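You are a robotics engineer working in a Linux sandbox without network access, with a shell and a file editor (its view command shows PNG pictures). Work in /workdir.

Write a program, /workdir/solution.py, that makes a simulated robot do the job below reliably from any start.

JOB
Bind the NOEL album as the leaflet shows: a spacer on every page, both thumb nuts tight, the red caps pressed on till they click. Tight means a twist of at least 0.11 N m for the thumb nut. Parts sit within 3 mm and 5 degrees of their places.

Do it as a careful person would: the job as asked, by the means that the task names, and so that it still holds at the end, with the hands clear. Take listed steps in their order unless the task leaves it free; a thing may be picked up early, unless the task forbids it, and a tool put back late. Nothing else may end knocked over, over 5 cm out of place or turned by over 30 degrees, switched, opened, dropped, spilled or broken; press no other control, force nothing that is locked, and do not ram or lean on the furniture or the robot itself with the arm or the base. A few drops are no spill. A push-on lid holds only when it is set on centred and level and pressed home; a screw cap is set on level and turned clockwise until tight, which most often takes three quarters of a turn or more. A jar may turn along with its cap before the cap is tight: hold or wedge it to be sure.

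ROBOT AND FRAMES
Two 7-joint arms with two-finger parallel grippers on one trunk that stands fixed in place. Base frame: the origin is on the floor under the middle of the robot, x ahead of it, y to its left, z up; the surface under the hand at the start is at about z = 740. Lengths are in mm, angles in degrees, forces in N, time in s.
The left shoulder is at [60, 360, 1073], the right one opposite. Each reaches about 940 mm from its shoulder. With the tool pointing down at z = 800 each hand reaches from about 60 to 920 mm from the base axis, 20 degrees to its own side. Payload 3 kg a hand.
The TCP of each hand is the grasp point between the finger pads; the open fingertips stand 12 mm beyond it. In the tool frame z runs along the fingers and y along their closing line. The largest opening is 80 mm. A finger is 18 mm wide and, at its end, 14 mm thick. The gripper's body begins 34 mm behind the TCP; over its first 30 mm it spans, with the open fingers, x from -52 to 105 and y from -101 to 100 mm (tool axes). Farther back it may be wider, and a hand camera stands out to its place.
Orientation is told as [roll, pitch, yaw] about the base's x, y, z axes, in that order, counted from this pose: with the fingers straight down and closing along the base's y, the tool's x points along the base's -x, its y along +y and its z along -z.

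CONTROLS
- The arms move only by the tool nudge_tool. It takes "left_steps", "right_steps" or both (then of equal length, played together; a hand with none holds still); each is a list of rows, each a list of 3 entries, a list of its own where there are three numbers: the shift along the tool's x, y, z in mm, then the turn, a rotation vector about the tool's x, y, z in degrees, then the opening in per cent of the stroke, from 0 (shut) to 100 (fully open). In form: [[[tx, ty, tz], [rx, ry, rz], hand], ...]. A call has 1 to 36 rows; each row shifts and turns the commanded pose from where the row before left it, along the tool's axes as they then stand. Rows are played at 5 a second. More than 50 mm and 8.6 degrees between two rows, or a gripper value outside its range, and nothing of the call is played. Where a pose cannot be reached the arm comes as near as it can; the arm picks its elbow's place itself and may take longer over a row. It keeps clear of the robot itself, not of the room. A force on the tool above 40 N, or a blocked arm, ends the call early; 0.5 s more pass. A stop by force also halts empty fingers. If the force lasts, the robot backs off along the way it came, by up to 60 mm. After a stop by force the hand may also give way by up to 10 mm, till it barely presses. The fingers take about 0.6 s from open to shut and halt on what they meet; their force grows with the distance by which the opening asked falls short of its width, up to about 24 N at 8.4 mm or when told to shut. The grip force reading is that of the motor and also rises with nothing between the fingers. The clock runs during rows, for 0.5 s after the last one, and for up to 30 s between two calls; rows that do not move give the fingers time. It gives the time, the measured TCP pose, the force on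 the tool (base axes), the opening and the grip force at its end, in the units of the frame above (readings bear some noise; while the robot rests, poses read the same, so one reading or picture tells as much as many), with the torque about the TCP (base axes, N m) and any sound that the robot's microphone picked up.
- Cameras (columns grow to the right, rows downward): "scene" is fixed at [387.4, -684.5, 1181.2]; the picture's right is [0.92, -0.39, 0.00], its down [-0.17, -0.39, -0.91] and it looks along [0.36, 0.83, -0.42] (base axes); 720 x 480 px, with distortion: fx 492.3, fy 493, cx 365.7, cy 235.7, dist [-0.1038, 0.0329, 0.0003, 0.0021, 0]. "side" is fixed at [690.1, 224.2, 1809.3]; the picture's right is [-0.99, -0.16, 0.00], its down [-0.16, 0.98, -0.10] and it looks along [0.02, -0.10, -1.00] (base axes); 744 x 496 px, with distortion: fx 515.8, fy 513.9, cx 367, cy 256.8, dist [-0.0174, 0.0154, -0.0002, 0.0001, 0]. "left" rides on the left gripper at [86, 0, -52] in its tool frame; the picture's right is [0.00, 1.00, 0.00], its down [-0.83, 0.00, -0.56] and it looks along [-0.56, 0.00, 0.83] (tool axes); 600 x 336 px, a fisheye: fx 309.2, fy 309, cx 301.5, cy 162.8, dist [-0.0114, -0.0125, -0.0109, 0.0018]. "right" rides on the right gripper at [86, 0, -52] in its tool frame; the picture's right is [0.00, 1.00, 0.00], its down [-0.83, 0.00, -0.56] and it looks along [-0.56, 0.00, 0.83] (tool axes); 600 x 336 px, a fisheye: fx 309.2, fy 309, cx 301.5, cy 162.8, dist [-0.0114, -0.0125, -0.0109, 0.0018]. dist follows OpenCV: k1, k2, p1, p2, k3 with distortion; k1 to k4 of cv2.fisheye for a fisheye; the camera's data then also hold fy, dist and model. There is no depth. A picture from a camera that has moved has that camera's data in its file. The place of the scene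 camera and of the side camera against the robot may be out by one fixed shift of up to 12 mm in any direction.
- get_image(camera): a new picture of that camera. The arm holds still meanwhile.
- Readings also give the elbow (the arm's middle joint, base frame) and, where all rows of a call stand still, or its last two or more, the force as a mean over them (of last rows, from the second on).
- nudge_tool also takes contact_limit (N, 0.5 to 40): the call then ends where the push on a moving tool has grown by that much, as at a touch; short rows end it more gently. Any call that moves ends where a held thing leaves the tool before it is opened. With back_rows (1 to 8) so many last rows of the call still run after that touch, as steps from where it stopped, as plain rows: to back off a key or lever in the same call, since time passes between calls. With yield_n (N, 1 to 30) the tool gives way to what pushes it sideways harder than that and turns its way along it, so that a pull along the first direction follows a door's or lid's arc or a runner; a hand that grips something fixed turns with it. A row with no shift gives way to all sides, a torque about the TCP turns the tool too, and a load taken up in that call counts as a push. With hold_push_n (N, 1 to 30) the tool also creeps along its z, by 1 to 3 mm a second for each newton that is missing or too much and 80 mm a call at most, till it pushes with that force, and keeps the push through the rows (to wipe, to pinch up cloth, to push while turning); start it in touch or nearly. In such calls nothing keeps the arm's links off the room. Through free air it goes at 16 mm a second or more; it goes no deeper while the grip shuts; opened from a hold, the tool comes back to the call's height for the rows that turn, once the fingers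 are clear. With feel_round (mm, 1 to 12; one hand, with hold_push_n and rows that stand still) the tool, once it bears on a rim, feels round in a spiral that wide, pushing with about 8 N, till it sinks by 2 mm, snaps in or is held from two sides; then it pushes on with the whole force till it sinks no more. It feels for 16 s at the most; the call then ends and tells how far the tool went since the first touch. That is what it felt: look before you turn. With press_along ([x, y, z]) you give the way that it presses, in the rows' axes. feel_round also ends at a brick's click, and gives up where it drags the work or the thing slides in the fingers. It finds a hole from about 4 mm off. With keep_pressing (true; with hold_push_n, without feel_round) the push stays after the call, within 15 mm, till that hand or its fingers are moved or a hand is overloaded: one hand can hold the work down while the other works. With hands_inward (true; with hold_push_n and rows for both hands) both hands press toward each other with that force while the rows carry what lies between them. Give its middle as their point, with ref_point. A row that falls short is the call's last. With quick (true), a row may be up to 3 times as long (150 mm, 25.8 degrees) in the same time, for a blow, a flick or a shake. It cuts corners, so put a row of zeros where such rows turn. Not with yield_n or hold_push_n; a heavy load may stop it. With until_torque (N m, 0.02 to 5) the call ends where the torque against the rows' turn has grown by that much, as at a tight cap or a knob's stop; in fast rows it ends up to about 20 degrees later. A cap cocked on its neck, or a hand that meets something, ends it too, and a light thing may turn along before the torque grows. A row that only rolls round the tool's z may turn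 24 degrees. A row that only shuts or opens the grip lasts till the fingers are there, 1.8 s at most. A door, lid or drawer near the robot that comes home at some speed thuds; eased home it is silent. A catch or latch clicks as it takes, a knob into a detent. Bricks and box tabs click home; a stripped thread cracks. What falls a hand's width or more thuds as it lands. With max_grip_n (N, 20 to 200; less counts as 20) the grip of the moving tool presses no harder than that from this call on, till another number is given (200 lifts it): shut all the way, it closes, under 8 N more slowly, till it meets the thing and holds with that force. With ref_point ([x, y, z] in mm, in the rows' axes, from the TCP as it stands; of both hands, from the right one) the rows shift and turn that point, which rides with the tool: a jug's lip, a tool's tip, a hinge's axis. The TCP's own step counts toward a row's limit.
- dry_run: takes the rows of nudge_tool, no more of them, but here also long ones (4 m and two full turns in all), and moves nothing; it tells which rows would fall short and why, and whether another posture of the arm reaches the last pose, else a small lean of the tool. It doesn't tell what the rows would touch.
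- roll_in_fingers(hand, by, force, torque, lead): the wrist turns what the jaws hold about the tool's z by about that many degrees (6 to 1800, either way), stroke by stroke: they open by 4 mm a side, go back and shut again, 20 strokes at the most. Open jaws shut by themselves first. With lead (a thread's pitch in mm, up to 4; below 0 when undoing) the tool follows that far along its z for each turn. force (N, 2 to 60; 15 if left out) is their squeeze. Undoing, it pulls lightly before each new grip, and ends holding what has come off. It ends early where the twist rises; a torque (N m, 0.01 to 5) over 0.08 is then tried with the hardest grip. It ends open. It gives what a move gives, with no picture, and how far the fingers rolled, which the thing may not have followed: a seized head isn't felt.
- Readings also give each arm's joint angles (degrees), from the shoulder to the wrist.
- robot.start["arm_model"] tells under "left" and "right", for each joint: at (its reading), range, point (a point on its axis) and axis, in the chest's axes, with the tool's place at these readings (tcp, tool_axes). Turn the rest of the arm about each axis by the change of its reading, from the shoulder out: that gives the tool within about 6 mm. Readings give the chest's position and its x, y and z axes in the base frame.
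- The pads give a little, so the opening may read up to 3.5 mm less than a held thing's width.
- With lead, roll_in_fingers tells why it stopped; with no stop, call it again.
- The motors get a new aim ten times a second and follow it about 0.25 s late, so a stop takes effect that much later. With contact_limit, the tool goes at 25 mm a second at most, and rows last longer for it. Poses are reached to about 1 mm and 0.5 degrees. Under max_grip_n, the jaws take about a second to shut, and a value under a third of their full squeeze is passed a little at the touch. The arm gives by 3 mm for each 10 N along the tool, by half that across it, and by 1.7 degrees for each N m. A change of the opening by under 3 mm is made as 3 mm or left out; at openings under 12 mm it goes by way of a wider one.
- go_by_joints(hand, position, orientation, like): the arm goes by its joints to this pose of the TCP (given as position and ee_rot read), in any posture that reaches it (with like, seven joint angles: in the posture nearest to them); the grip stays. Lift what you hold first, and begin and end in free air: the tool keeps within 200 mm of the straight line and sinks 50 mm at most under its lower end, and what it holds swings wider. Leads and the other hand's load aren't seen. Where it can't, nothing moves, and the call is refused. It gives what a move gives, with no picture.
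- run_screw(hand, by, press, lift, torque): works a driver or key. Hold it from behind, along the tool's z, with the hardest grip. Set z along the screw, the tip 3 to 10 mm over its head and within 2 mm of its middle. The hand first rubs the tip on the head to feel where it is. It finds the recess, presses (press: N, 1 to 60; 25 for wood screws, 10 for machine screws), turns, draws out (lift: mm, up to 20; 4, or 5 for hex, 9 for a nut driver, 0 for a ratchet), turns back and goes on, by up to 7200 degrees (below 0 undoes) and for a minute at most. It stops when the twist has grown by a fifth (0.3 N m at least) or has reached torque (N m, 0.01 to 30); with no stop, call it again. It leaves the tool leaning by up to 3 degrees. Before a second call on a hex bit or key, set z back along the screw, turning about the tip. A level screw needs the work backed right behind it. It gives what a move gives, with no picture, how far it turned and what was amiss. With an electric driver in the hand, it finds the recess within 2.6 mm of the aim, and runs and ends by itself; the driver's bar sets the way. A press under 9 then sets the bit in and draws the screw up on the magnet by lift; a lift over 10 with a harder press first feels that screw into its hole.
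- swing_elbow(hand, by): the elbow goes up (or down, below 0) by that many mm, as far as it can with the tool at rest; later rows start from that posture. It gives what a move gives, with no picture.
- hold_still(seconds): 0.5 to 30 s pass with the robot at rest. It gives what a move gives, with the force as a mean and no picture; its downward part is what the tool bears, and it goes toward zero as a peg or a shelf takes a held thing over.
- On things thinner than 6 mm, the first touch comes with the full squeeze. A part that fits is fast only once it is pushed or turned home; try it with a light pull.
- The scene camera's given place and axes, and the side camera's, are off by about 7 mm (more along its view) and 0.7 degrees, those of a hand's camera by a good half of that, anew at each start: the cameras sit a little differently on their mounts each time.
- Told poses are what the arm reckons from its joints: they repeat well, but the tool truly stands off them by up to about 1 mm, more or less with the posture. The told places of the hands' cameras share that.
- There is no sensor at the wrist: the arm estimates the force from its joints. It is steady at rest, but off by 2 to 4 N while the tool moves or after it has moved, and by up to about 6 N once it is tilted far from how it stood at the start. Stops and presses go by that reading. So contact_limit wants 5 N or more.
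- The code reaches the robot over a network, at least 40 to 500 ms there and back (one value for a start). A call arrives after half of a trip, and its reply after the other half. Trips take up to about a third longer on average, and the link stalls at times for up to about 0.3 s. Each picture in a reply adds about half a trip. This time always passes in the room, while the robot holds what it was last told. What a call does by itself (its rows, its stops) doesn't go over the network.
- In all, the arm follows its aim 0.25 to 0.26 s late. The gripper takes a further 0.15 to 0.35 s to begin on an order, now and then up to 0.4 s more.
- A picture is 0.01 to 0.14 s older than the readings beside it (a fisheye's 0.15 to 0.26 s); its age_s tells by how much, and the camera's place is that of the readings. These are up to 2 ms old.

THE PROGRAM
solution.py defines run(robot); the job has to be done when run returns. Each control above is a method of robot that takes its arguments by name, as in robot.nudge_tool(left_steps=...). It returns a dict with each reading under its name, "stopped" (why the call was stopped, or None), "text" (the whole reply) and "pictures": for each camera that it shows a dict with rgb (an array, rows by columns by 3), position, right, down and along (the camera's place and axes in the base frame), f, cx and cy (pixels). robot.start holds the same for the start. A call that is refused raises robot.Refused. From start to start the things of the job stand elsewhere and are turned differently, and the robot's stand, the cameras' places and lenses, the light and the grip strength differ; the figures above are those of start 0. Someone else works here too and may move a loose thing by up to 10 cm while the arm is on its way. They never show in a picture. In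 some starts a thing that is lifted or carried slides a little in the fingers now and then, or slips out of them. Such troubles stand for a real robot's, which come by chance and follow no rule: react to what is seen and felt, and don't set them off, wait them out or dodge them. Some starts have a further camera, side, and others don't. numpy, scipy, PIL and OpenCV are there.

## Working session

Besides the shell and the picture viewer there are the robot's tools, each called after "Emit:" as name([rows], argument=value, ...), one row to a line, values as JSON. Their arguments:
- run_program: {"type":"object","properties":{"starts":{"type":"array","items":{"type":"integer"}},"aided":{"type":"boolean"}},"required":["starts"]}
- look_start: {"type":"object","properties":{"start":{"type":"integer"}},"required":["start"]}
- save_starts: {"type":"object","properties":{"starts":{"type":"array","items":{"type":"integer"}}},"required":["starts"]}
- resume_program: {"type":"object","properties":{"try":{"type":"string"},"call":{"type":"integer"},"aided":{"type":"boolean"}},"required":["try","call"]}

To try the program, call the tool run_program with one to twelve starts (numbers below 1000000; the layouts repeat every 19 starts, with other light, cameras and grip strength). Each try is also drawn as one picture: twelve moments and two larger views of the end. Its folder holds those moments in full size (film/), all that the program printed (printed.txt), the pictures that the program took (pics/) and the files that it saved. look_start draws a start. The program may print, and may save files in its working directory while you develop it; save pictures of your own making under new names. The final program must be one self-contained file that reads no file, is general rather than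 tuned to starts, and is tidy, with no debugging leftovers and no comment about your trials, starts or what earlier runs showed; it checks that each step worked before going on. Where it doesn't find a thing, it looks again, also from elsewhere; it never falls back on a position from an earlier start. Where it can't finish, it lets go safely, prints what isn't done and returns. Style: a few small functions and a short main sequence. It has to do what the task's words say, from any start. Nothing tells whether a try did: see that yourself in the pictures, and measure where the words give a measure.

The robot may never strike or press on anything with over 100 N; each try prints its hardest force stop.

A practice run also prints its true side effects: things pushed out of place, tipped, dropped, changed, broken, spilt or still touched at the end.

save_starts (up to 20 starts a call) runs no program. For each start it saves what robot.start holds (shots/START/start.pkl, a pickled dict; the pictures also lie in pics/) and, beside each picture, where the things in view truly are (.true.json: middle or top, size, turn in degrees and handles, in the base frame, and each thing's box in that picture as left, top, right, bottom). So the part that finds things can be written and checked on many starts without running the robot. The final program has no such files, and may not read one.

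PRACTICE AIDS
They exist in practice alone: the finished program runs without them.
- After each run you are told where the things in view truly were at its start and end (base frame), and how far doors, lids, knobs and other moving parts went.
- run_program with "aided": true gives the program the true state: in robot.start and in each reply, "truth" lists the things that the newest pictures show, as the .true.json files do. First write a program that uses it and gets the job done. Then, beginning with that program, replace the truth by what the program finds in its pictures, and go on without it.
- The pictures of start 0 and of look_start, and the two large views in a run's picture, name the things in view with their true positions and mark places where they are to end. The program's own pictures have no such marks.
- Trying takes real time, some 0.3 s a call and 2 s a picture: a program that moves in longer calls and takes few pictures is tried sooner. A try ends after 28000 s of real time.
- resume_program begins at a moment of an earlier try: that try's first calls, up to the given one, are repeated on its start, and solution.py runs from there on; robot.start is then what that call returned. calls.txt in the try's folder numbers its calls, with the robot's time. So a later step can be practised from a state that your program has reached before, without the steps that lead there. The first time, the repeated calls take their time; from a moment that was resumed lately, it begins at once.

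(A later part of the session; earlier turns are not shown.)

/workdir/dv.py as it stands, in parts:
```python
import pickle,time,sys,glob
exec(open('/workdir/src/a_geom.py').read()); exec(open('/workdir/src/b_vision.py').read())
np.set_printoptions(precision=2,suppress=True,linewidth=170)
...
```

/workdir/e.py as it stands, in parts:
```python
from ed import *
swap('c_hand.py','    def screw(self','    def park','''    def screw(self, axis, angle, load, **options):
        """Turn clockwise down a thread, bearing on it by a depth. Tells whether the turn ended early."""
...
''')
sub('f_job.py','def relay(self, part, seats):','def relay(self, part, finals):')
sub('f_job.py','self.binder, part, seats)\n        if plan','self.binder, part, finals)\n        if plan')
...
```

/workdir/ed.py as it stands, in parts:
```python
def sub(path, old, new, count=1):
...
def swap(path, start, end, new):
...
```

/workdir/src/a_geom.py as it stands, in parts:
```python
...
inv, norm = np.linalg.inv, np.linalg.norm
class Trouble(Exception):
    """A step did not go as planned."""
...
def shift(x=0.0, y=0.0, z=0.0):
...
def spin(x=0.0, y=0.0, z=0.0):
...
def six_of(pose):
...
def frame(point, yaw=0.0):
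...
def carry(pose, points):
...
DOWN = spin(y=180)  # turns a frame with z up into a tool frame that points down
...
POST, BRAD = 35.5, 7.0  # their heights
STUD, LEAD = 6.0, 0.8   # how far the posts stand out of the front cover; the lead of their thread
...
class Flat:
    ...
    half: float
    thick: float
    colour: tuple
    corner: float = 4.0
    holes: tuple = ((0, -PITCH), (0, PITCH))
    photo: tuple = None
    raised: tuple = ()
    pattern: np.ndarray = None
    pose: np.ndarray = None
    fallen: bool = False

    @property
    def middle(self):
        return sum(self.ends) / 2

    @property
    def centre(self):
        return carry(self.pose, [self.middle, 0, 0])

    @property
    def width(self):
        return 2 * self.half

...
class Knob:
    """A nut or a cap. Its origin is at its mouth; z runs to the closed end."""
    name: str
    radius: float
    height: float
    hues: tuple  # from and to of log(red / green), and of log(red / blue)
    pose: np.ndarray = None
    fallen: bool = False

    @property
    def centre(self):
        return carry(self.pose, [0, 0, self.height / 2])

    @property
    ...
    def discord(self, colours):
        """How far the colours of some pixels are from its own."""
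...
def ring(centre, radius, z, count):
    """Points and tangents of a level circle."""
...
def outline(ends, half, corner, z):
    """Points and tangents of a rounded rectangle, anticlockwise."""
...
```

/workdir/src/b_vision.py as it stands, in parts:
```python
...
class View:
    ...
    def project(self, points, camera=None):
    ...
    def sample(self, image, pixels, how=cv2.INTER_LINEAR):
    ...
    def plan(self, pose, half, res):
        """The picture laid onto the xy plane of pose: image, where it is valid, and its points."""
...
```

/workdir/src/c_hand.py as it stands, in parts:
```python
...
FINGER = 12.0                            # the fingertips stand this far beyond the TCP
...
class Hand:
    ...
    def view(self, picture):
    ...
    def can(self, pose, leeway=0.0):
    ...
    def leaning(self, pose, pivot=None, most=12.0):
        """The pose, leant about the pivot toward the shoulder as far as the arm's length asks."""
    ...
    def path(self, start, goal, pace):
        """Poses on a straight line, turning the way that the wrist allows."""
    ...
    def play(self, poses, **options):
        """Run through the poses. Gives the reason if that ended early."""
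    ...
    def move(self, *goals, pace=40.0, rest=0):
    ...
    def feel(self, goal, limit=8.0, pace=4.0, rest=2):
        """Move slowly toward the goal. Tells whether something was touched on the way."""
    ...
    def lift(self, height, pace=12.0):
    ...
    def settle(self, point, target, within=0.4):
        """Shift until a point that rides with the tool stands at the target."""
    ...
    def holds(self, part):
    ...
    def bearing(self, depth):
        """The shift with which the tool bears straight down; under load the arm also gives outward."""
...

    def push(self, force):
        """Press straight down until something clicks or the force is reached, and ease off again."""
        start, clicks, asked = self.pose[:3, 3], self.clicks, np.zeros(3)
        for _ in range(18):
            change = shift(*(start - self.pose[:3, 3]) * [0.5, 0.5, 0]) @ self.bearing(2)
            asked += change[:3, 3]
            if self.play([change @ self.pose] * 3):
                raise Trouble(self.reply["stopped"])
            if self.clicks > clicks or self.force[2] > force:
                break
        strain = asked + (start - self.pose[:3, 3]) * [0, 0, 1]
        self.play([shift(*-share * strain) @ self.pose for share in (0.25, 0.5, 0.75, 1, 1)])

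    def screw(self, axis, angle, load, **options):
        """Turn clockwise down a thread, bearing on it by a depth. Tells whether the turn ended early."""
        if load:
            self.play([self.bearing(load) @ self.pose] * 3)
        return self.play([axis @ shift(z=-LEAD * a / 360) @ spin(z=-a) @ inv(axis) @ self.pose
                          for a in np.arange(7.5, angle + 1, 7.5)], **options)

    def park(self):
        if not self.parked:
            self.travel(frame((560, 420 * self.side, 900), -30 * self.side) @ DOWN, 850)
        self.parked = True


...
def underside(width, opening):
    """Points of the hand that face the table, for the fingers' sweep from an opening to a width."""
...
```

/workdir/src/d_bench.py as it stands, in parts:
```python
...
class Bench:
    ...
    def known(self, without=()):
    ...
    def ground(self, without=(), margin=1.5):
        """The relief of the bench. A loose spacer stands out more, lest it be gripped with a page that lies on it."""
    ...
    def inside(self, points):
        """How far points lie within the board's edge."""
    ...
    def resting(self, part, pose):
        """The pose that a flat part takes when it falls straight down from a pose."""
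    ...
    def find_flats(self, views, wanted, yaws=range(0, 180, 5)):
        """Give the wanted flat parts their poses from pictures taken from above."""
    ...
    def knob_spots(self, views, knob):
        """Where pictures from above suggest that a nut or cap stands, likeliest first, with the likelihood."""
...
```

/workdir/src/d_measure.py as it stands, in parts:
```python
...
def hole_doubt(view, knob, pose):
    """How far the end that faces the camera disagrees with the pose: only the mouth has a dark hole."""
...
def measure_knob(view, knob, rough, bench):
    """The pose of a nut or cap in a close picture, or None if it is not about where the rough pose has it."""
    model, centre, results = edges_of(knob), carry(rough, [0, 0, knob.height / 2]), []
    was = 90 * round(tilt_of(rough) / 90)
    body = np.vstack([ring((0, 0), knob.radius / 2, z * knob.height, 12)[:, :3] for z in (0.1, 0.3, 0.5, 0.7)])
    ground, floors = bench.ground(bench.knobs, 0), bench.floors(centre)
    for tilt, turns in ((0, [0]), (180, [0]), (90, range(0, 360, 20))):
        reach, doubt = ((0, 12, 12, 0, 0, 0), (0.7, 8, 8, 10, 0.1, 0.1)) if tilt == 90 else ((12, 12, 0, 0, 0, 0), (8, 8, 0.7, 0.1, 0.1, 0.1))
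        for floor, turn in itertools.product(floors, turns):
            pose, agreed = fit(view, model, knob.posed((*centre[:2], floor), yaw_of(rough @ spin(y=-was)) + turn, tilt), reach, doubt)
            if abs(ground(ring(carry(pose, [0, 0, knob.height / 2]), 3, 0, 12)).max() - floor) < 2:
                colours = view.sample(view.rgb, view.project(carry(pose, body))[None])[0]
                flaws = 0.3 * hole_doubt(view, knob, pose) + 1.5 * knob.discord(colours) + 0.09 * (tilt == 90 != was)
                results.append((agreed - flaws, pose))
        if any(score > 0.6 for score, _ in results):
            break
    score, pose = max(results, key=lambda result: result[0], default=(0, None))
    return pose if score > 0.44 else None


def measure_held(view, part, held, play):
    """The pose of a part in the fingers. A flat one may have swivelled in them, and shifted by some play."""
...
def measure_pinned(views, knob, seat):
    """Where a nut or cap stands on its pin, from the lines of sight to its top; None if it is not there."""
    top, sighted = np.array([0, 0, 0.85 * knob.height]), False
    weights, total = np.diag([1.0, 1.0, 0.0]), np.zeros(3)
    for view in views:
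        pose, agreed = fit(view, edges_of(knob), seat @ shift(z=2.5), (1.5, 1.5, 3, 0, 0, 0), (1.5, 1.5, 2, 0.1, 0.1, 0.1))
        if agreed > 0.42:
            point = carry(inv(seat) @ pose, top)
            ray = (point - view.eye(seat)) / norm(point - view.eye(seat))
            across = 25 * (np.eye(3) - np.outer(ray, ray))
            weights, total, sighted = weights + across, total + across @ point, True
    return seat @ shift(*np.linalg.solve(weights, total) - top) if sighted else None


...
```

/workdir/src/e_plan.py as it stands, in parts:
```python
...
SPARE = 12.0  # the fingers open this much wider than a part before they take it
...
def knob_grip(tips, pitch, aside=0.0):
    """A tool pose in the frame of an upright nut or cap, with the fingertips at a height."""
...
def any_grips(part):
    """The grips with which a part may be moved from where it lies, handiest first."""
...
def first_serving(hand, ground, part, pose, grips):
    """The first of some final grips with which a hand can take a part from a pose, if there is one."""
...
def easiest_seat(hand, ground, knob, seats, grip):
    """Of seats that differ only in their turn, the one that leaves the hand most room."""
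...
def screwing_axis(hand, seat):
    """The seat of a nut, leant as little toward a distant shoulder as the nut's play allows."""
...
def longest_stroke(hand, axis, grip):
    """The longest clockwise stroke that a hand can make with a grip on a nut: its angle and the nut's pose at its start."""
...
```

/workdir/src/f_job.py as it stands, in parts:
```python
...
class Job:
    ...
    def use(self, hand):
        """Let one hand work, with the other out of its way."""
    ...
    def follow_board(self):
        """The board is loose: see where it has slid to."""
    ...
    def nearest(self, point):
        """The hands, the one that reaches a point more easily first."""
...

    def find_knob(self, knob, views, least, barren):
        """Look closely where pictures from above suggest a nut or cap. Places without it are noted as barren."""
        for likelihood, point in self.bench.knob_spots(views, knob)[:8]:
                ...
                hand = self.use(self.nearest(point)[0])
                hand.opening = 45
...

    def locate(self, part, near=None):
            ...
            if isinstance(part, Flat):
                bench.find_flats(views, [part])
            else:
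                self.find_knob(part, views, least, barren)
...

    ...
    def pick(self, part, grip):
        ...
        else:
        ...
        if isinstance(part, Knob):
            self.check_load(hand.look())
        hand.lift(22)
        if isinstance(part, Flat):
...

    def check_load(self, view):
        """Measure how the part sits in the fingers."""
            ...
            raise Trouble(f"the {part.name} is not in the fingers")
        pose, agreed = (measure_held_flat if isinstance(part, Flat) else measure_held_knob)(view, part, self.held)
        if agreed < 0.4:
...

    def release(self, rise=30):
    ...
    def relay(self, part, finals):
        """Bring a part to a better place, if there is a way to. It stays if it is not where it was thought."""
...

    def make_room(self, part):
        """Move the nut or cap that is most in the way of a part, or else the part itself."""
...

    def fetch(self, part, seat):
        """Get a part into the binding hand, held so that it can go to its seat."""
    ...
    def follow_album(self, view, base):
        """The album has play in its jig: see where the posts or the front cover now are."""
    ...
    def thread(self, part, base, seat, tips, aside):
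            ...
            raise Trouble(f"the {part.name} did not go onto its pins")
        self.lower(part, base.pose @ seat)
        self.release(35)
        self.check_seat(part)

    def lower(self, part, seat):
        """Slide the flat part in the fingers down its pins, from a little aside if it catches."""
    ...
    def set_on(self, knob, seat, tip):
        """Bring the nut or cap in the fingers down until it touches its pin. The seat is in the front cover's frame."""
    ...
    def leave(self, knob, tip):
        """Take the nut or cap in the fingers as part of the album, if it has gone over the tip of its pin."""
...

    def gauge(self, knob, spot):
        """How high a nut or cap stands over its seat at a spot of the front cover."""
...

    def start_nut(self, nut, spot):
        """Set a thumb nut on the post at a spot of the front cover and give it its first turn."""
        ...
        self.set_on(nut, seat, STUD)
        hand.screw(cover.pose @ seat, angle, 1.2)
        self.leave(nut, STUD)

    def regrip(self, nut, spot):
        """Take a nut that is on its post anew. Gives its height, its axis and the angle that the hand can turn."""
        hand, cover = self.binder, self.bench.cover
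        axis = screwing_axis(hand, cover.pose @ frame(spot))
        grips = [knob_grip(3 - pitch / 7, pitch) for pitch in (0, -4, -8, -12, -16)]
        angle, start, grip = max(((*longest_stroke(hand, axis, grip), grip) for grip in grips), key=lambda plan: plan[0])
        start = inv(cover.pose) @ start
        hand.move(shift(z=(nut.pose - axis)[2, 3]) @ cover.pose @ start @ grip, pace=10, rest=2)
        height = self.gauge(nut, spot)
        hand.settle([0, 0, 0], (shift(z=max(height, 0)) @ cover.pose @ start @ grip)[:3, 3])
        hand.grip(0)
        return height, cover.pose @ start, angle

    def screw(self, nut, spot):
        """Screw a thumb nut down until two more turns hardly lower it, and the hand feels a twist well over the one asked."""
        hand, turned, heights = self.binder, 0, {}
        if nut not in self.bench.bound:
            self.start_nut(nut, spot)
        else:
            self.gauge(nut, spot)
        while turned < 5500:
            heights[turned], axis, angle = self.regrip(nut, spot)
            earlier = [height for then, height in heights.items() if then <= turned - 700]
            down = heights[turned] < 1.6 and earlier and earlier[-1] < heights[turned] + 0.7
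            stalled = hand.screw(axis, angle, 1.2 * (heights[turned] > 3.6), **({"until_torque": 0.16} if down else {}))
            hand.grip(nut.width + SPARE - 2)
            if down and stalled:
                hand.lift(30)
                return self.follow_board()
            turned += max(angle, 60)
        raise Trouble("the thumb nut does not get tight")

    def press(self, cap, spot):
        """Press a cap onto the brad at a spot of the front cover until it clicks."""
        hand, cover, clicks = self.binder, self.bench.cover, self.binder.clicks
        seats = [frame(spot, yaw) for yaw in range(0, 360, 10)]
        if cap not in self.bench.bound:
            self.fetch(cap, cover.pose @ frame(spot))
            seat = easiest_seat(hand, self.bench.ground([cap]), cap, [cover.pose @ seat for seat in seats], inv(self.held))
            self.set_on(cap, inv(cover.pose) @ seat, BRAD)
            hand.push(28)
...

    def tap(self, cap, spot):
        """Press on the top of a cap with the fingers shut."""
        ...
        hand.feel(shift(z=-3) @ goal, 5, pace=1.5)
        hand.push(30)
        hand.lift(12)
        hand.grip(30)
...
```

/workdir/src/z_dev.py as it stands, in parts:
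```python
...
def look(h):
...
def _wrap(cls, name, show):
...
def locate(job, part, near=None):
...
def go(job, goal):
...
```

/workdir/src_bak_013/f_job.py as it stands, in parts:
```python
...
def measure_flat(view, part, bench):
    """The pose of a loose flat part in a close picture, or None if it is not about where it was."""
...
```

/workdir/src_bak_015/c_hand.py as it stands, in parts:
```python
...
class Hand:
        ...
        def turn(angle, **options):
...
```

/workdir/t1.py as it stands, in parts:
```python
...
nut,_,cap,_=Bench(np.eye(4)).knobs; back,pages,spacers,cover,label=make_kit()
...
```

```bash
cd /workdir && cat src/e_plan.py src/z_dev.py; cat ed.py
```

```text
# ------------------------------------------------------------------ choosing grips and places

SPARE = 12.0  # the fingers open this much wider than a part before they take it


def gap(ground, tool, part):
    """How far a hand that is about to grip the part stands above the things under it."""
    points = carry(tool, underside(part.width, part.width + SPARE))
    return (points[:, 2] - ground(points)).min()


def handiest(grips):
    return [grip for _, grip in sorted(grips, key=lambda g: g[0])]


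def flat_grips(part, final):
    """Tool poses in a flat part's frame, handiest first. A final grip keeps the holes in view."""
    long = part.ends[1] > 50
    if final:
        best, spots = (46, range(22, 53, 6)) if long else (0, [0])
    else:
        best, spots = part.middle, range(part.ends[0] + 12, part.ends[1] - 11, 6)
    grips = []
    for x, flip, roll, pitch, lap in itertools.product(spots, (0,) if final else (0, 180), (0, 1.5, -1.5, 3, -3, 4.5, -4.5),
                                                       (0, 5, -5), (2.5, 1, -0.8)):
        sink = part.thick + lap + part.half * abs(np.sin(np.radians(roll)))
        cost = abs(x - best) / 15 + abs(roll) + abs(pitch) / 4 + (2.5 - lap) ** 2 / 2 + flip / 1000
        grips.append((cost, shift(x, 0, -sink) @ spin(roll, pitch) @ spin(z=flip) @ shift(z=FINGER) @ DOWN))
    return handiest(grips)


def knob_grip(tips, pitch, aside=0.0):
    """A tool pose in the frame of an upright nut or cap, with the fingertips at a height."""
    return shift(z=tips) @ spin(y=pitch) @ shift(aside, 0, FINGER) @ DOWN


def upright_grips(knob, pitches, asides):
    """Tool poses in the frame of an upright nut or cap, handiest first."""
    return handiest((abs(pitch) / 5 + abs(aside) + (tips - 2.5) ** 2 / 2, spin(z=yaw) @ knob_grip(tips, pitch, aside))
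                    for yaw, pitch, aside, tips in itertools.product(range(0, 360, 15), pitches, asides, (2.5, 3.5, 5.5, 7))
                    if tips <= knob.height - 5)


def any_grips(part):
    """The grips with which a part may be moved from where it lies, handiest first."""
    if isinstance(part, Flat):
        return flat_grips(part, False)
    if part.upright:
        return upright_grips(part, (0, 5, -5, 12, -12, 20), (0, 3, -3, 5.5, -5.5))
    middle, tilt = shift(z=part.height / 2), 90 * round(tilt_of(part.pose) / 90)
    return handiest((-lean / 10 - depth, middle @ spin(y=lean - tilt) @ spin(z=flip) @ shift(z=FINGER - depth) @ DOWN)
                    for lean, flip, depth in itertools.product((38, 32, 25, 0), (0, 180), (2.5, 1, 0)))


def final_grips(hand, part, seat):
    """The grips with which a hand can bring a part to its seat, handiest first.

    At the end of the arm's reach, a flat part may have to lean a little, and a nut or cap is gripped aslant."""
    if isinstance(part, Knob):
        shares = {pitch: np.mean([hand.can(seat @ spin(z=yaw) @ knob_grip(3, pitch)) for yaw in range(0, 360, 5)])
                  for pitch in (0, -4, 4, -8, 8, -12, -16)}
        return upright_grips(part, [pitch for pitch, share in shares.items() if share >= 0.7 * max(shares.values())], [0])
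    grips = flat_grips(part, True)
    leans = [tilt_of(inv(seat @ grip) @ hand.leaning(seat @ grip, seat[:3, 3], 6)) for grip in grips]
    return handiest((lean, grip) for lean, grip in zip(np.round(leans), grips) if lean < 6)


def serves(hand, ground, part, tool, leeway=0.0):
    return hand.can(tool, leeway) and gap(ground, tool, part) >= 0.6 - leeway


def first_serving(hand, ground, part, pose, grips):
    """The first of some final grips with which a hand can take a part from a pose, if there is one."""
    if tilt_of(pose) < 45:
        return next((grip for grip in grips if serves(hand, ground, part, pose @ grip)), None)


def flat_stands(bench, part):
    """Poses in which a flat part lies firmly on the row of spacers and their rests, or else on the board."""
    ground = bench.ground([part], 0)
    taken = zone(bench.known([part] + bench.row + [spacer for spacer in bench.spacers if spacer not in bench.bound]), 5)
    local = np.array(list(itertools.product(np.arange(*part.ends, 2.0), np.arange(-part.half, part.half + 1, 2.0), [0])))
    level = frame((0, 0, 0), yaw_of(bench.back.pose))
    spots = [rest.centre + level[:3, 0] * along for along in sorted(range(-30, 30, 5), key=abs) for rest in bench.row]
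    for spot in spots + bench.free_spots(part):
        pose = shift(*spot[:2]) @ level @ shift(-part.middle)
        points = carry(pose, local)
        heights = ground(points)
        bearing = local[heights > heights.max() - 1.5] - [part.middle, 0, 0]
        margin = [min(20, np.ptp(part.ends) / 15), 6] if part.photo is None else [20, 6]
        if (bearing[:, :2].min(0) <= np.negative(margin)).all() and (bearing[:, :2].max(0) >= margin).all() and not taken(points).any():
            pose = shift(z=heights.max() + part.thick) @ pose
            yield pose, [pose]


def knob_stands(bench, knob):
    """Free places for a nut or cap: how it will stand there, and the poses in which it may be let go.

    One that lies or stands on its head is let go leaning, so that it tips over by a quarter turn in all, or else as it is."""
    tilt = 90 * round(tilt_of(knob.pose) / 90)
    yaws = yaw_of(knob.pose @ spin(y=-tilt)) + np.array(sorted(range(-180, 180, 15), key=abs))
    for spot in bench.free_spots(knob):
        yield knob.posed(spot, yaws[0], max(0, tilt - 90)), [knob.posed(spot, yaw, max(0, tilt - 62)) for yaw in yaws]
        if tilt:
            yield knob.posed(spot, yaws[0], tilt), [knob.posed(spot, yaws[0], tilt)]


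def relay_plan(bench, hands, binder, part, finals):
    """A hand, its grip, the pose to let go in and the pose that the part then takes.

    There the binding hand can take the part with one of the final grips; with none given, any free place will do."""
    ground, holders = bench.ground([part]), []
    for hand in hands:
        grips = (grip for grip in any_grips(part) if serves(hand, ground, part, part.pose @ grip))
        holders += [(hand, grip) for grip in itertools.islice(grips, 40)]
    stands = (flat_stands if isinstance(part, Flat) else knob_stands)(bench, part)
    for stand, releases in itertools.islice(stands, 250 if holders else 0):
        reaching = [(hand, grip) for hand, grip in holders if hand.slack(stand @ DOWN) > -30]
        if reaching and (not finals or first_serving(binder, ground, part, stand, finals) is not None):
            for (hand, grip), release in itertools.product(reaching, releases):
                if serves(hand, ground, part, release @ grip):
                    return hand, grip, release, stand
    return None


def easiest_seat(hand, ground, knob, seats, grip):
    """Of seats that differ only in their turn, the one that leaves the hand most room."""
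    def ease(seat):
        tool = seat @ grip
        return min(hand.slack(tool), 9) - abs(hand.twist(tool)) / 100 - 50 * (abs(hand.twist(tool)) > 150) + 5 * min(gap(ground, tool, knob), 0)
    return max(seats, key=ease)


def screwing_axis(hand, seat):
    """The seat of a nut, leant as little toward a distant shoulder as the nut's play allows."""
    tool = seat @ shift(z=15) @ DOWN
    return hand.leaning(tool, seat[:3, 3], 1.5) @ inv(tool) @ seat


def longest_stroke(hand, axis, grip):
    """The longest clockwise stroke that a hand can make with a grip on a nut: its angle and the nut's pose at its start."""
    def fine(yaw):
        tool = axis @ spin(z=-yaw) @ grip
        return hand.can(tool, 1) and abs(hand.twist(tool)) < 150

    yaws = max((list(yaws) for good, yaws in itertools.groupby(np.arange(0, 720, 7.5), fine) if good), key=len, default=[0])
    return min(270, yaws[-1] - yaws[0]), axis @ spin(z=-yaws[0])


# ---- development harness
import pickle, time, traceback, sys
np.set_printoptions(precision=2, suppress=True, linewidth=200)
DEV = dict(n=0, calls=0, t0=time.time(), job=None)
def desc(T): return None if T is None else np.r_[T[:3, 3], lean_and_yaw(T)[0][:2], lean_and_yaw(T)[1]]
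import builtins
def log(*a):
    with open('log.txt', 'a') as f: builtins.print(f"[{DEV['calls']}]", *a, file=f)
def print(*a): log(*a); builtins.print(f"[{DEV['calls']}]", *[str(x)[:300] for x in a])
class Proxy:
    def __init__(s, robot): s._r = robot; s.start = robot.start; s.Refused = robot.Refused
    def __getattr__(s, name):
        f = getattr(s._r, name)
        def call(**k):
            r = f(**k); DEV['calls'] += 1; DEV['time'] = r.get('time', DEV.get('time'))
            if r.get('truth'): DEV.setdefault('truth', []).append((DEV['calls'], name, r['truth']))
            if r.get('stopped'): log('  stop', str(r['stopped'])[:110])
            for line in r['text'].splitlines():
                if any(w in line.lower() for w in ('sound', 'click', 'thud', 'crack', 'heard')): log('  SOUND', line[:150])
            return r
        return call
_look = Hand.look
def look(h):
    v = _look(h); DEV['n'] += 1; who = sys._getframe(1).f_code.co_name
    job = DEV['job']
    if who != 'calibrate' or 0:
        pickle.dump(dict(lens=v.lens, camera=v.camera, tool=v.tool, width=h.width, held=job and job.held, load=job and job.load and job.load.name,
                         poses=job and job.bench and [(p.name, p.pose) for p in job.bench.flats + job.bench.knobs + [job.bench.board]]), open(f"{DEV['n']:03d}_{who}.pkl", 'wb'))
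    return v
Hand.look = look
_fit = fit
def fit(view, model, pose, reach, doubt):
    r = _fit(view, model, pose, reach, doubt); who = sys._getframe(1).f_code.co_name
    if who not in ('find_flats', 'fit_flat', 'measure_knob', '<listcomp>', '<genexpr>') and not DEV.get('quiet'): log(f"  #{DEV['n']} {who}", six_of(inv(pose) @ r[0]), round(r[1], 2))
    return r
_trace = trace
def trace(view, part, pose, *a):
    r = _trace(view, part, pose, *a); log(f"  #{DEV['n']} trace", six_of(inv(pose) @ r[0])[[0, 1, 2, 5]], round(float(r[1]), 2)); return r
def freeze(job):
    def enc(o):
        if isinstance(o, (Job, Bench, Hand, Flat, Knob)):
            if id(o) not in ids:
                ids[id(o)] = len(ids); table[ids[id(o)]] = (type(o).__name__, {k: enc(v) for k, v in vars(o).items() if k not in ('robot', 'reply')})
            return ('@', ids[id(o)])
        if isinstance(o, list): return [enc(x) for x in o]
        return o
    ids, table = {}, {}
    enc(job); pickle.dump((table, DEV['n']), open(f"state_{DEV['calls']}.pkl", 'wb'))
def thaw(robot):
    import base64, zlib
    states = pickle.loads(zlib.decompress(base64.b64decode(STATES)))
    miss = lambda st: min(norm(carry(d['pose'], CAMERA) - (robot.start['pictures'][d['name']]['position'] if d['name'] in robot.start['pictures'] else 9999)) if 'left_position' not in robot.start else norm(d['pose'][:3, 3] - robot.start[d['name'] + '_position']) + abs(st[2] - robot.start['time']) for c, d in st[1][0].values() if c == 'Hand')
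    path, (table, DEV['n']), _ = min(states, key=miss); DEV['calls'] = int(path.split('_')[-1][:-4]); log('thaw', path, list(robot.start)[:5])
    objs = {i: object.__new__(globals()[c]) for i, (c, _) in table.items()}
    def dec(o):
        if isinstance(o, tuple) and len(o) == 2 and isinstance(o[0], str) and o[0] == '@': return objs[o[1]]
        if isinstance(o, list): return [dec(x) for x in o]
        return o
    for i, (c, d) in table.items():
        vars(objs[i]).update({k: dec(v) for k, v in d.items()})
        if c in ('Job', 'Hand'): objs[i].robot = robot
        if c == 'Hand': vars(objs[i]).setdefault('bias', np.zeros(3)); vars(objs[i]).setdefault('clicks', 0)
        if c == 'Bench': vars(objs[i]).setdefault('bumps', [])
    DEV['job'] = objs[0]
    return objs[0]
_mk = measure_knob
def measure_knob(view, knob, rough, bench):
    r = _mk(view, knob, rough, bench); log(f"  #{DEV['n']} knob", knob.name, desc(r), 'was', rough[:3, 3]); return r
def traced(name, state=False):
    f = getattr(Job, name)
    def g(job, *a, **k):
        DEV['job'] = job
        if state: freeze(job)
        log(name, *[x.name for x in a if hasattr(x, 'name')], *([job.hand.name] if job.hand else []), f"t={DEV.get('time')} real={time.time() - DEV['t0']:.0f}" if state else '')
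        return f(job, *a, **k)
    setattr(Job, name, g)
for _n in ('survey', 'stack', 'screw', 'press', 'label', 'finish'):
    if hasattr(Job, _n): traced(_n, True)
def _wrap(cls, name, show):
    f = getattr(cls, name)
    def g(o, *a, **k):
        r = f(o, *a, **k); log('  ' + name, *show(o, r, *a)); return r
    setattr(cls, name, g)
_wrap(Hand, 'screw', lambda h, r, axis, angle, t: (angle, t, 'stall', r and r[:18], 'F', h.force))
_wrap(Hand, 'push', lambda h, r, f: (h.pose[:3, 3], 'F', h.force, 'clicks', h.clicks))
_wrap(Job, 'gauge', lambda j, r, *a: (round(r, 2),))
_wrap(Job, 'set_on', lambda j, r, *a: (six_of(inv(j.bench.cover.pose @ frame(a[1][:3, 3])) @ j.hand.pose @ j.held)[:3],))
_wrap(Job, 'follow_board', lambda j, r: (desc(j.bench.board.pose),))
_play = Hand.play
def pushlog(h, poses, **o):
    r = _play(h, poses, **o)
    if sys._getframe(1).f_code.co_name == 'push': log('    pushing', h.pose[:3, 3], h.force)
    return r
Hand.play = pushlog
_locate = Job.locate
def locate(job, part, near=None):
    lost = part.pose is None; _locate(job, part, near)
    if lost: log('  located', part.name, desc(part.pose), 'near', near)
Job.locate = locate
DROP = dict(p=0.0, left=0)
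_go = Job.go
def go(job, goal):
    h = job.hand
    if job.load is None or DROP['left'] <= 0 or RNG.random() > DROP['p']: return _go(job, goal)
    DROP['left'] -= 1; play = h.play
    def broken(poses, **o):
        poses = [h.pose] + list(poses); k = int(RNG.integers(1, len(poses)))
        sixes = [six_of(inv(a) @ b).round(3).tolist() for a, b in zip(poses, poses[1:])][:k + 1][:36]
        h.read(h.robot.nudge_tool(**{h.name + '_steps': [[s[:3], s[3:], 0 if i < k - 1 else min(100, (job.load.width + 6) / 0.8)] for i, s in enumerate(sixes)]}))
        del h.play; h.grip(min(80, job.load.width + 8)); h.grip(0); log('  INJECTED DROP', job.load.name, 'row', k, 'of', len(poses), desc(h.pose @ job.held))
        raise Trouble('injected drop')
    h.play = broken
    _go(job, goal)
Job.go = go
for _n in ('pick', 'put', 'thread', 'recover', 'tap'):
    if hasattr(Job, _n): traced(_n)
_run = run
def run(robot):
    global RNG
    RNG = np.random.default_rng(int(abs(robot.start.get('left_position', [1, 1])[1]) * 1000))
    try:
        (globals().get('experiment') or _run)(Proxy(robot))
    except Exception:
        log(traceback.format_exc()); builtins.print(traceback.format_exc()[-400:])
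    if DEV['job']: freeze(DEV['job'])
    if DEV.get('truth'): pickle.dump(DEV['truth'], open('truth.pkl', 'wb'))
    log('END', DEV.get('time'), round(time.time() - DEV['t0']))
def sub(path, old, new, count=1):
    path='/workdir/src/'+path; s=open(path).read(); assert old in s, (path, old[:60]); open(path,'w').write(s.replace(old,new,count))
def swap(path, start, end, new):
    path='/workdir/src/'+path; s=open(path).read(); a=s.index(start); b=s.index(end,a+1) if end else len(s); open(path,'w').write(s[:a]+new+s[b:])
```

```bash
cd /workdir && cat t15.py && python3 t15.py runs/020_start28 runs/020_start33 2>&1 | cut -c1-200 | head -50; grep -h -A1 -E "  push " runs/020_start2[358]/log.txt | cut -c1-120 | head; grep -h "gauge (" runs/020_start2[358]/log.txt | tail -5
```

```text
import pickle,sys,numpy as np,re
def rel(tr):
    g=lambda n,f=lambda t:True:[t for t in tr if t['name']==n and f(t)]
    c=g('plaid front cover',lambda t:t['centre'][2]>770); P=sorted(g('album page',lambda t:abs(t['centre'][0]-810)<25),key=lambda t:t['centre'][2]); n=g('thumb nut',lambda t:775<t['centre'][2]<789)
    return (c and (c[0]['centre'][0],c[0]['yaw']), [(int(p['centre'][0]),int(p['yaw'])) for p in P], sorted(int(t['centre'][0]) for t in n))
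for run in sys.argv[1:]:
    T=pickle.load(open(f'runs/{run}/truth.pkl','rb'))
    marks=[(int(re.match(r'\[(\d+)',l).group(1)),l.split()[1]) for l in open(f'runs/{run}/log.txt') if re.match(r'\[\d+\] (screw thumb|label|press|END)',l)]
    print(run)
    for m,name in marks:
        seen=[rel(tr) for c,n,tr in T if n=='get_image' and c<=m+(3 if name!='END' else 0)]
        seen=[s for s in seen if s[0] and len(s[1])==4] or [None]
        print('  ',m,name,seen[-1])
Traceback (most recent call last):
  File "/workdir/t15.py", line 7, in <module>
    T=pickle.load(open(f'runs/{run}/truth.pkl','rb'))
                  ~~~~^^^^^^^^^^^^^^^^^^^^^^^^^^^^^^
FileNotFoundError: [Errno 2] No such file or directory: 'runs/runs/020_start28/truth.pkl'
[549]   push [807.23  97.69 792.69] F [-2.3  1.5  5.6] clicks 0
[552]   #120 trace [-0.77 -0.09  0.   -0.3 ] 0.46
--
[563]   push [806.71  98.46 802.14] F [-1.5  1.1  1.7] clicks 1
[566]   #121 trace [ 0.36 -0.14  0.    0.3 ] 0.5
--
[580]   push [806.95  98.32 802.04] F [-1.   2.4  2.5] clicks 1
[583]   #122 trace [-0.55  0.64  0.   -0.3 ] 0.5
--
[596]   push [807.54  98.54 802.14] F [-1.5  0.2  3.9] clicks 1
```

```bash
cd /workdir && python3 t15.py 020_start28 020_start33 020_start25 2>&1 | cut -c1-170; grep -h -E "  (push|gauge) |press|^\[[0-9]+\] tap" runs/020_start2[35]/log.txt | tail -32 | cut -c1-90
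```

```text
020_start28
   249 screw ((811.0, -90.0), [(810, -90), (811, -90), (811, -90), (811, -90)], [])
   354 screw ((806.0, -92.0), [(809, -90), (809, -90), (807, -91), (806, -91)], [787])
   473 label ((800.0, -92.0), [(804, -89), (803, -89), (802, -90), (801, -90)], [781, 823])
   494 press ((800.0, -92.0), [(804, -89), (803, -89), (802, -90), (801, -90)], [781, 823])
   558 press ((800.0, -92.0), [(804, -89), (803, -89), (802, -90), (801, -90)], [781, 823])
   599 END ((799.0, -92.0), [(804, -89), (803, -89), (802, -90), (801, -91)], [781, 823])
020_start33
   241 screw ((810.0, -90.0), [(810, -90), (810, -89), (810, -90), (810, -90)], [])
   342 screw ((811.0, -91.0), [(812, -90), (813, -90), (813, -90), (813, -90)], [792])
   454 label ((806.0, -91.0), [(807, -90), (807, -90), (808, -90), (807, -90)], [787, 829])
   479 press ((806.0, -91.0), [(807, -90), (807, -90), (808, -90), (807, -90)], [787, 829])
   520 press ((806.0, -91.0), [(807, -90), (807, -90), (808, -90), (807, -90)], [787, 829])
   559 END ((806.0, -91.0), [(807, -90), (807, -90), (807, -90), (806, -90)], [786, 828])
020_start25
   240 screw ((811.0, -90.0), [(811, -90), (812, -90), (811, -90), (811, -90)], [])
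   351 screw ((809.0, -91.0), [(810, -90), (810, -90), (810, -90), (809, -91)], [789])
   458 label ((807.0, -91.0), [(808, -90), (808, -90), (808, -90), (807, -91)], [787, 829])
   477 press ((806.0, -91.0), [(808, -90), (808, -89), (808, -90), (807, -91)], [786, 828])
   518 press ((805.0, -91.0), [(808, -90), (808, -90), (807, -90), (806, -91)], [786, 828])
   564 END ((806.0, -91.0), [(808, -90), (808, -90), (807, -90), (806, -91)], [786, 828])
[673] press cap left t=1372.6 real=2888
[705]   push [807.33  57.94 794.32] F [-0.3 -1.5  1.3] clicks 2
[708]   gauge 0.63
[272]   gauge 4.59
[279]   gauge 4.03
[289]   gauge 3.26
[296]   gauge 2.57
[305]   gauge 1.76
[312]   gauge 1.06
[322]   gauge 0.23
[329]   gauge 0.04
[337]   gauge 0.1
[344]   gauge 0.04
[382]   gauge 4.87
[390]   gauge 4.14
[398]   gauge 3.83
[406]   gauge 3.09
[412]   gauge 2.48
[418]   gauge 1.92
[428]   gauge 1.14
[434]   gauge 0.71
[443]   gauge 0.68
[450]   gauge 0.58
[477] press cap left t=963.6 real=1788
[515]   push [806.34 101.85 791.99] F [-0.5  3.5  4.2] clicks 1
[518]   gauge 0.89
[518] press cap left t=1026.7 real=1896
[546]   push [802.93  62.5  792.89] F [-0.7  2.9  1.9] clicks 1
[549]   gauge 1.2
[549] tap cap left 
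[558]   push [804.88  59.11 801.93] F [-0.5  3.2  1.5] clicks 2
[561]   gauge 0.41
```

```bash
cd /workdir && cat > /tmp/e1.py <<'EOF'
from ed import *
sub('a_geom.py', '''    pose: np.ndarray = None
    fallen: bool = False

    @property
    def centre(self):
        return carry(self.pose, [0, 0, self.height / 2])''', '''    pose: np.ndarray = None
    fallen: bool = False
    fast: bool = False  # it has caught its thread or clicked

    @property
    def centre(self):
        return carry(self.pose, [0, 0, self.height / 2])''')
sub('a_geom.py', '''    hues: tuple  # from''', '''    hues: tuple  # from''')
sub('d_measure.py', '''def measure_knob(view, knob, rough, bench):''', '''def colour_doubt(view, knob, pose):
    body = np.vstack([ring((0, 0), knob.radius / 2, z * knob.height, 12)[:, :3] for z in (0.1, 0.3, 0.5, 0.7)])
    return knob.discord(view.sample(view.rgb, view.project(carry(pose, body))[None])[0])


def measure_knob(view, knob, rough, bench):''')
sub('d_measure.py', '''    body = np.vstack([ring((0, 0), knob.radius / 2, z * knob.height, 12)[:, :3] for z in (0.1, 0.3, 0.5, 0.7)])
    ground, floors''', '''    ground, floors''')
sub('d_measure.py', '''                colours = view.sample(view.rgb, view.project(carry(pose, body))[None])[0]
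                flaws = 0.3 * hole_doubt(view, knob, pose) + 1.5 * knob.discord(colours) + 0.09 * (tilt == 90 != was)''',
'''                flaws = 0.3 * hole_doubt(view, knob, pose) + 1.5 * colour_doubt(view, knob, pose) + 0.09 * (tilt == 90 != was)''')
sub('d_measure.py', '''        if agreed > 0.42:''', '''        if agreed - colour_doubt(view, knob, pose) > 0.42:''')
sub('f_job.py', '''    def check_load(self, view):''', '''    def check_load(self, view, play=3):''')
sub('f_job.py', '''(measure_held_flat if isinstance(part, Flat) else measure_held_knob)(view, part, self.held)''', '''measure_held(view, part, self.held, play)''')
sub('f_job.py', '''            self.check_load(hand.look())
            if (inv(base.pose @ over)''', '''            self.check_load(hand.look(), play=0)
            if (inv(base.pose @ over)''')
sub('f_job.py', '''        self.lower(part, base.pose @ seat)
        self.release(35)''', '''        self.lower(part, base.pose @ seat)
        if part is self.bench.cover:  # drawn taut on both posts, it cannot turn along with the first nut
            hand.move(shift(*1.4 * base.pose[:3, 0]) @ hand.pose, rest=2)
        self.release(35)''')
swap('f_job.py', '    def gauge(self, knob, spot):', '    def start_nut(', '''    def unbind(self, knob):
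        self.bench.bound.remove(knob)
        knob.fallen, knob.fast = True, False
        raise Trouble(f"the {knob.name} is not on its pin")

    def gauge(self, knob, spot, views=()):
        """Measure a nut or cap on the pin at a spot of the front cover. Gives how high it stands over its seat."""
        bench, hand = self.bench, self.use(self.binder)
        if norm((hand.pose - knob.pose)[:3, 3]) > 50:
            hand.opening = 30
            self.go(hand.leaning(bench.cover.pose @ frame(spot) @ shift(z=45) @ DOWN))
        for _ in range(2):
            views = [*views, hand.look()]
            self.follow_album(views[-1], bench.cover)
            seat = bench.cover.pose @ frame(spot)
            pose = measure_pinned(views, knob, seat)
            if pose is not None or knob.fast:
                knob.pose = knob.pose if pose is None else pose
                return knob.pose[2, 3] - seat[2, 3]
            hand.lift(20)
        self.unbind(knob)

''')
swap('f_job.py', '    def regrip(self, nut, spot):', '    def tap(', '''    def regrip(self, nut, spot):
        """Take a nut that is on its post anew. Gives its height, its axis and the angle that the hand can turn."""
        hand, cover = self.binder, self.bench.cover
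        axis = screwing_axis(hand, cover.pose @ frame(spot))
        grips = [knob_grip(4 - pitch / 7, pitch) for pitch in (0, -4, -8, -12, -16)]
        angle, start, grip = max(((*longest_stroke(hand, axis, grip), grip) for grip in grips), key=lambda plan: plan[0])
        behind = hand.look()
        hand.move(shift(*(nut.pose - start)[:3, 3]) @ start @ grip, pace=10, rest=2)
        height = self.gauge(nut, spot, [behind])
        start = shift(*(nut.pose - start)[:3, 3] - [0, 0, min(height, 0)]) @ start
        hand.settle([0, 0, 0], (start @ grip)[:3, 3])
        hand.grip(0)
        if not hand.holds(nut):
            self.unbind(nut)
        nut.fast |= height < 3.6
        return height, start, angle

    def screw(self, nut, spot):
        """Screw a thumb nut down until two more turns hardly lower it, and the hand feels a twist well over the one asked."""
        hand, turned, heights = self.binder, 0, {}
        if nut not in self.bench.bound:
            self.start_nut(nut, spot)
        else:
            self.gauge(nut, spot)
        while turned < 5500:
            heights[turned], axis, angle = self.regrip(nut, spot)
            earlier = [height for then, height in heights.items() if then <= turned - 700]
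            down = heights[turned] < 1.6 and earlier and earlier[-1] < heights[turned] + 0.7
            stalled = hand.screw(axis, angle, **({"until_torque": 0.16} if down else {}))
            hand.grip(nut.width + SPARE - 2)
            if down and stalled:
                hand.lift(30)
                return self.follow_board()
            turned += max(angle, 60)
        raise Trouble("the thumb nut does not get tight")

    def press(self, cap, spot):
        """Press a cap onto the brad at a spot of the front cover until it clicks."""
        hand, cover = self.binder, self.bench.cover
        seats = [frame(spot, yaw) for yaw in range(0, 360, 10)]
        if cap not in self.bench.bound:
            self.fetch(cap, cover.pose @ frame(spot))
            seat = easiest_seat(hand, self.bench.ground([cap]), cap, [cover.pose @ seat for seat in seats], inv(self.held))
            self.set_on(cap, inv(cover.pose) @ seat, BRAD)
            cap.fast = hand.push(28)
            self.leave(cap, BRAD)
            hand.lift(20)
        for taps in range(4):
            if self.gauge(cap, spot) < (1.8 if cap.fast else 0.9) and (cap.fast or taps > 1):
                return
            self.tap(cap, spot)
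        raise Trouble("the cap does not click home")

''')
sub('f_job.py', '''        hand.push(30)
''', '''        cap.fast |= hand.push(30)
''')
sub('f_job.py', '''hand.screw(cover.pose @ seat, angle, 1.2)''', '''hand.screw(cover.pose @ seat, angle)''')
swap('c_hand.py', '    def push(self, force):', '    def park(', '''    def push(self, force):
        """Press straight down until something clicks or the force is reached, and ease off. Tells whether it clicked."""
        start, clicked, asked = self.pose[:3, 3], False, np.zeros(3)
        for _ in range(18):
            change = shift(*(start - self.pose[:3, 3]) * [0.5, 0.5, 0]) @ self.bearing(2)
            asked += change[:3, 3]
            if self.play([change @ self.pose] * 3):
                raise Trouble(self.reply["stopped"])
            clicked = any(sound in self.reply["text"] for sound in ("snap", "click"))
            if clicked or self.force[2] > force:
                break
        strain = asked + (start - self.pose[:3, 3]) * [0, 0, 1]
        self.play([shift(*-share * strain) @ self.pose for share in (0.25, 0.5, 0.75, 1, 1)])
        return clicked or any(sound in self.reply["text"] for sound in ("snap", "click"))

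    def screw(self, axis, angle, **options):
        """Turn clockwise down a thread, bearing lightly on it. Tells whether the turn ended early."""
        self.play([self.bearing(1.1) @ self.pose] * 3)
        return self.play([axis @ shift(z=-LEAD * a / 360) @ spin(z=-a) @ inv(axis) @ self.pose
                          for a in np.arange(7.5, angle + 1, 7.5)], **options)

''')
EOF
python3 /tmp/e1.py && grep -n "clicks" src/[a-h]_*.py src/z_dev.py
```

```text
src/c_hand.py:17:        self.opening, self.parked, self.clicks = 80.0, False, 0
src/c_hand.py:27:        self.clicks += any(sound in reply["text"] for sound in ("snap", "click"))
src/c_hand.py:134:        """Press straight down until something clicks or the force is reached, and ease off. Tells whether it clicked."""
src/f_job.py:438:        """Press a cap onto the brad at a spot of the front cover until it clicks."""
src/z_dev.py:64:        if c == 'Hand': vars(objs[i]).setdefault('bias', np.zeros(3)); vars(objs[i]).setdefault('clicks', 0)
src/z_dev.py:87:_wrap(Hand, 'push', lambda h, r, f: (h.pose[:3, 3], 'F', h.force, 'clicks', h.clicks))
```

```bash
cd /workdir && cat > /tmp/e2.py <<'EOF'
from ed import *
sub('c_hand.py', '''start, clicked, asked = self.pose[:3, 3], False, np.zeros(3)''', '''start, clicks, asked = self.pose[:3, 3], self.clicks, np.zeros(3)''')
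sub('c_hand.py', '''            clicked = any(sound in self.reply["text"] for sound in ("snap", "click"))
            if clicked or self.force[2] > force:''', '''            if self.clicks > clicks or self.force[2] > force:''')
sub('c_hand.py', '''        return clicked or any(sound in self.reply["text"] for sound in ("snap", "click"))''', '''        return self.clicks > clicks''')
sub('z_dev.py', '''lambda h, r, axis, angle, t: (angle, t, 'stall', r and r[:18], 'F', h.force))''', '''lambda h, r, axis, angle: (angle, 'stall', r and r[:18], 'F', h.force))''')
sub('z_dev.py', '''_wrap(Job, 'gauge', lambda j, r, *a: (round(r, 2),))''', '''_wrap(Job, 'gauge', lambda j, r, k, spot, *a: (round(r, 2), 'off', six_of(inv(j.bench.cover.pose @ frame(spot)) @ k.pose)[:2]))''')
EOF
python3 /tmp/e2.py && grep -n -i -E "spacer|Mishap|located" runs/020_start22/log.txt | tail -30 | cut -c1-150; ls runs/020_start22 | tail -8
```

```text
38:[77] stack spacer left t=151.0 real=205
40:[79] pick spacer left 
42:[84] thread spacer back cover left 
63:[133] stack spacer left t=239.3 real=321
65:[135] pick spacer left 
67:[141] thread spacer back cover left 
81:[166] stack spacer left t=287.7 real=394
83:[168] pick spacer left 
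85:[174] thread spacer back cover left 
87:[175] Mishap: stopped in row 7 (left hand): the held thing left the tool; the commanded pose is now the measured one
91:[183]   located spacer [749.75 164.18 754.62   0.     0.    90.35] near [792.07 199.01 803.52]
92:[183] stack spacer left t=313.5 real=421
103:[208] Mishap: there is no way to take the spacer
107:[212] stack spacer right t=370.1 real=477
108:[212] Mishap: there is no way to take the spacer
112:[216] stack spacer right t=375.2 real=481
113:[216] Mishap: there is no way to take the spacer
117:[220] stack spacer right t=380.3 real=485
118:[220] Mishap: there is no way to take the spacer
122:[224] stack spacer right t=385.1 real=489
123:[224] Mishap: there is no way to take the spacer
127:[228] stack spacer right t=390.0 real=493
128:[228] Mishap: there is no way to take the spacer
132:[232] stack spacer right t=395.1 real=497
133:[232] Mishap: there is no way to take the spacer
137:[236] stack spacer right t=399.8 real=502
138:[236] Mishap: there is no way to take the spacer
142:[240] stack spacer right t=404.4 real=505
143:[240] Mishap: there is no way to take the spacer
144:[243] Not done: spacer, page N, spacer, front cover, thumb nut, thumb nut, label, cap, cap
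state_236.pkl
state_240.pkl
state_243.pkl
state_43.pkl
state_60.pkl
state_77.pkl
state_93.pkl
truth.pkl
```

```bash
cd /workdir && cat > /tmp/e3.py <<'EOF'
from ed import *
swap('f_job.py', '    def find_knob(self, knob, views, least, barren):', '    def locate(', '''    def close_up(self, point):
        """A picture of a point from close by."""
        hand = self.use(self.nearest(point)[0])
        hand.opening = 60
        self.go(hand.leaning(frame(point + [0, 0, 56], hand.heading(point) - 20 * hand.side) @ DOWN, most=25))
        return hand.look()

    def find_knob(self, knob, views, least, barren):
        """Look closely where pictures from above suggest a nut or cap. Places without it are noted as barren."""
        for likelihood, point in self.bench.knob_spots(views, knob)[:8]:
            if knob.pose is None and likelihood > least and all(norm(point - other) > 10 for other in barren):
                knob.pose = measure_knob(self.close_up(point), knob, frame(point), self.bench)
                barren.append(point)

    def find_flat(self, part, views):
        """Look closely where pictures from above show a flat part."""
        self.bench.find_flats(views, [part])
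        if part.pose is not None and part is not self.bench.back:
            part.pose = measure_flat(self.close_up(part.centre), part, part.pose, self.bench)

''')
sub('f_job.py', '''                bench.find_flats(views, [part])
            else:''', '''                self.find_flat(part, views)
            else:''')
swap('f_job.py', '    def make_room(self, part):', '    def fetch(', '''    def drag(self, part):
        """Slide a flat part that cannot be gripped where it lies into the open, if there is a way to."""
        plan = drag_plan(self.bench, self.nearest(part.centre), part) if isinstance(part, Flat) else None
        if plan:
            hand, tool, way = plan
            self.use(hand).opening = 0
            self.go(shift(z=10) @ tool)
            hand.feel(shift(z=-6) @ tool, 5, pace=2)
            hand.play(hand.path(hand.pose, shift(*way) @ hand.pose, 3), hold_push_n=7)
            hand.lift(25)
            part.pose, part.fallen = None, True
            self.locate(part, hand.pose[:3, 3])
        return plan is not None

    def make_room(self, part):
        """Move the nut or cap that is most in the way of a part, or else the part itself."""
        bench = self.bench
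        busy = bench.busy([])
        knobs = [knob for knob in bench.known(bench.flats + bench.rests + bench.bound)
                 if busy(knob.centre) or norm(knob.centre - part.centre) < 45]
        knobs.sort(key=lambda knob: norm(knob.centre - part.centre))
        if bench.bumps:
            bench.bumps = []
        elif not (any(self.relay(knob, []) for knob in knobs) or self.drag(part)):
            part.pose = None
            raise Trouble(f"there is no way to take the {part.name}")

''')
sub('e_plan.py', '''def easiest_seat(''', '''def drag_plan(bench, hands, part):
    """A hand, the pose in which its shut fingers bear on a flat part, and a free way to where the part can be gripped."""
    ground, bare, grips = bench.ground([part]), bench.ground([part], 0), any_grips(part)[:150]
    rim = carry(part.pose, outline(np.add(part.ends, (1.5, -1.5)), part.half - 1.5, 0.1, -part.thick)[:, :3])
    top = part.centre + [0, 0, FINGER + 3 * bool(part.photo)]
    for length, heading in itertools.product((15, 30, 45, 60), range(0, 360, 30)):
        way = carry(spin(z=heading), [length, 0, 0])
        stages = np.linspace(0, 1.2, 9)[:, None, None] * way
        if (bare(rim + stages) > np.maximum(rim[:, 2] + 1, bare(rim))).any() or bench.inside(part.centre + way) < 20:
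            continue
        stand = bench.resting(part, shift(*way) @ part.pose)
        if any(first_serving(hand, ground, part, stand, grips) is not None for hand in hands):
            for hand, yaw in itertools.product(hands, range(0, 360, 15)):
                tool = hand.leaning(frame(top, yaw) @ DOWN)
                points = carry(tool, underside(0, 0)) + stages
                if hand.can(tool) and hand.can(shift(*way) @ tool) and (points[..., 2] > ground(points) + 0.5).all():
                    return hand, tool, way
    return None


def easiest_seat(''')
sub('z_dev.py', '''('pick', 'put', 'thread', 'recover', 'tap')''', '''('pick', 'put', 'thread', 'recover', 'tap', 'drag')''')
EOF
python3 /tmp/e3.py && ./build.sh dev && cat src/x4.py src/x5.py states.py
```

```text
1844 solution.py
def experiment(robot):
    job=thaw(robot); b=job.bench
    steps = [(nut, job.screw, nut, (0, y, 0)) for nut, y in zip(b.nuts, (-PITCH, PITCH))]
    steps += [(b.label, job.label)]
    steps += [(cap, job.press, cap, (x, 0, b.label.thick)) for cap, x in zip(b.caps, BRADS)]
    while steps and job.attempt(*steps[0][1:]): steps.pop(0)
    job.stand_clear()
def experiment(robot):
    job=thaw(robot); b=job.bench
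    _play=Hand.play
    def play(h,poses,**o):
        r=_play(h,poses,**o)
        if sys._getframe(1).f_code.co_name in('push','feel'): log('    ',sys._getframe(1).f_code.co_name,h.pose[:3,3],h.force)
        return r
    Hand.play=play
    steps = [(cap, job.press, cap, (x, 0, b.label.thick)) for cap, x in zip(b.caps, BRADS)]
    while steps and job.attempt(*steps[0][1:]): steps.pop(0)
    job.stand_clear()
# states.py run_dir:call ...  -> src/y_states.py
exec(open('/workdir/t1.py').read())
import zlib,base64
out=[]
for a in sys.argv[1:]:
    run,call=a.split(':'); path=f'runs/{run}/state_{call}.pkl'; st=pickle.load(open(path,'rb'))
    t=[float(l.split()[1]) for l in open(f'runs/{run}/calls.txt') if l.split()[0]==call][0]
    for c,d in st[0].values():
        if c=='Flat' and d['name']=='front cover' and d.get('pattern') is None:
            R=[pickle.load(open(f,'rb')) for f in sorted(glob.glob(f'runs/{run}/[0-9]*.pkl'))]
            i=[k for k,r in enumerate(R) if r['load']=='front cover']
            if i:
                r=R[i[0]-1]; v=vw(r); P,_=fit(v,edges_of(cover),dict(r['poses'])['front cover'],(6,6,0,0,0,3),(5,5,2,.5,.5,3)); d['pattern']=tints(v,cover,P)
    out.append((path,st,t))
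open('src/y_states.py','w').write('STATES=%r\n'%base64.b64encode(zlib.compress(pickle.dumps(out))))
```

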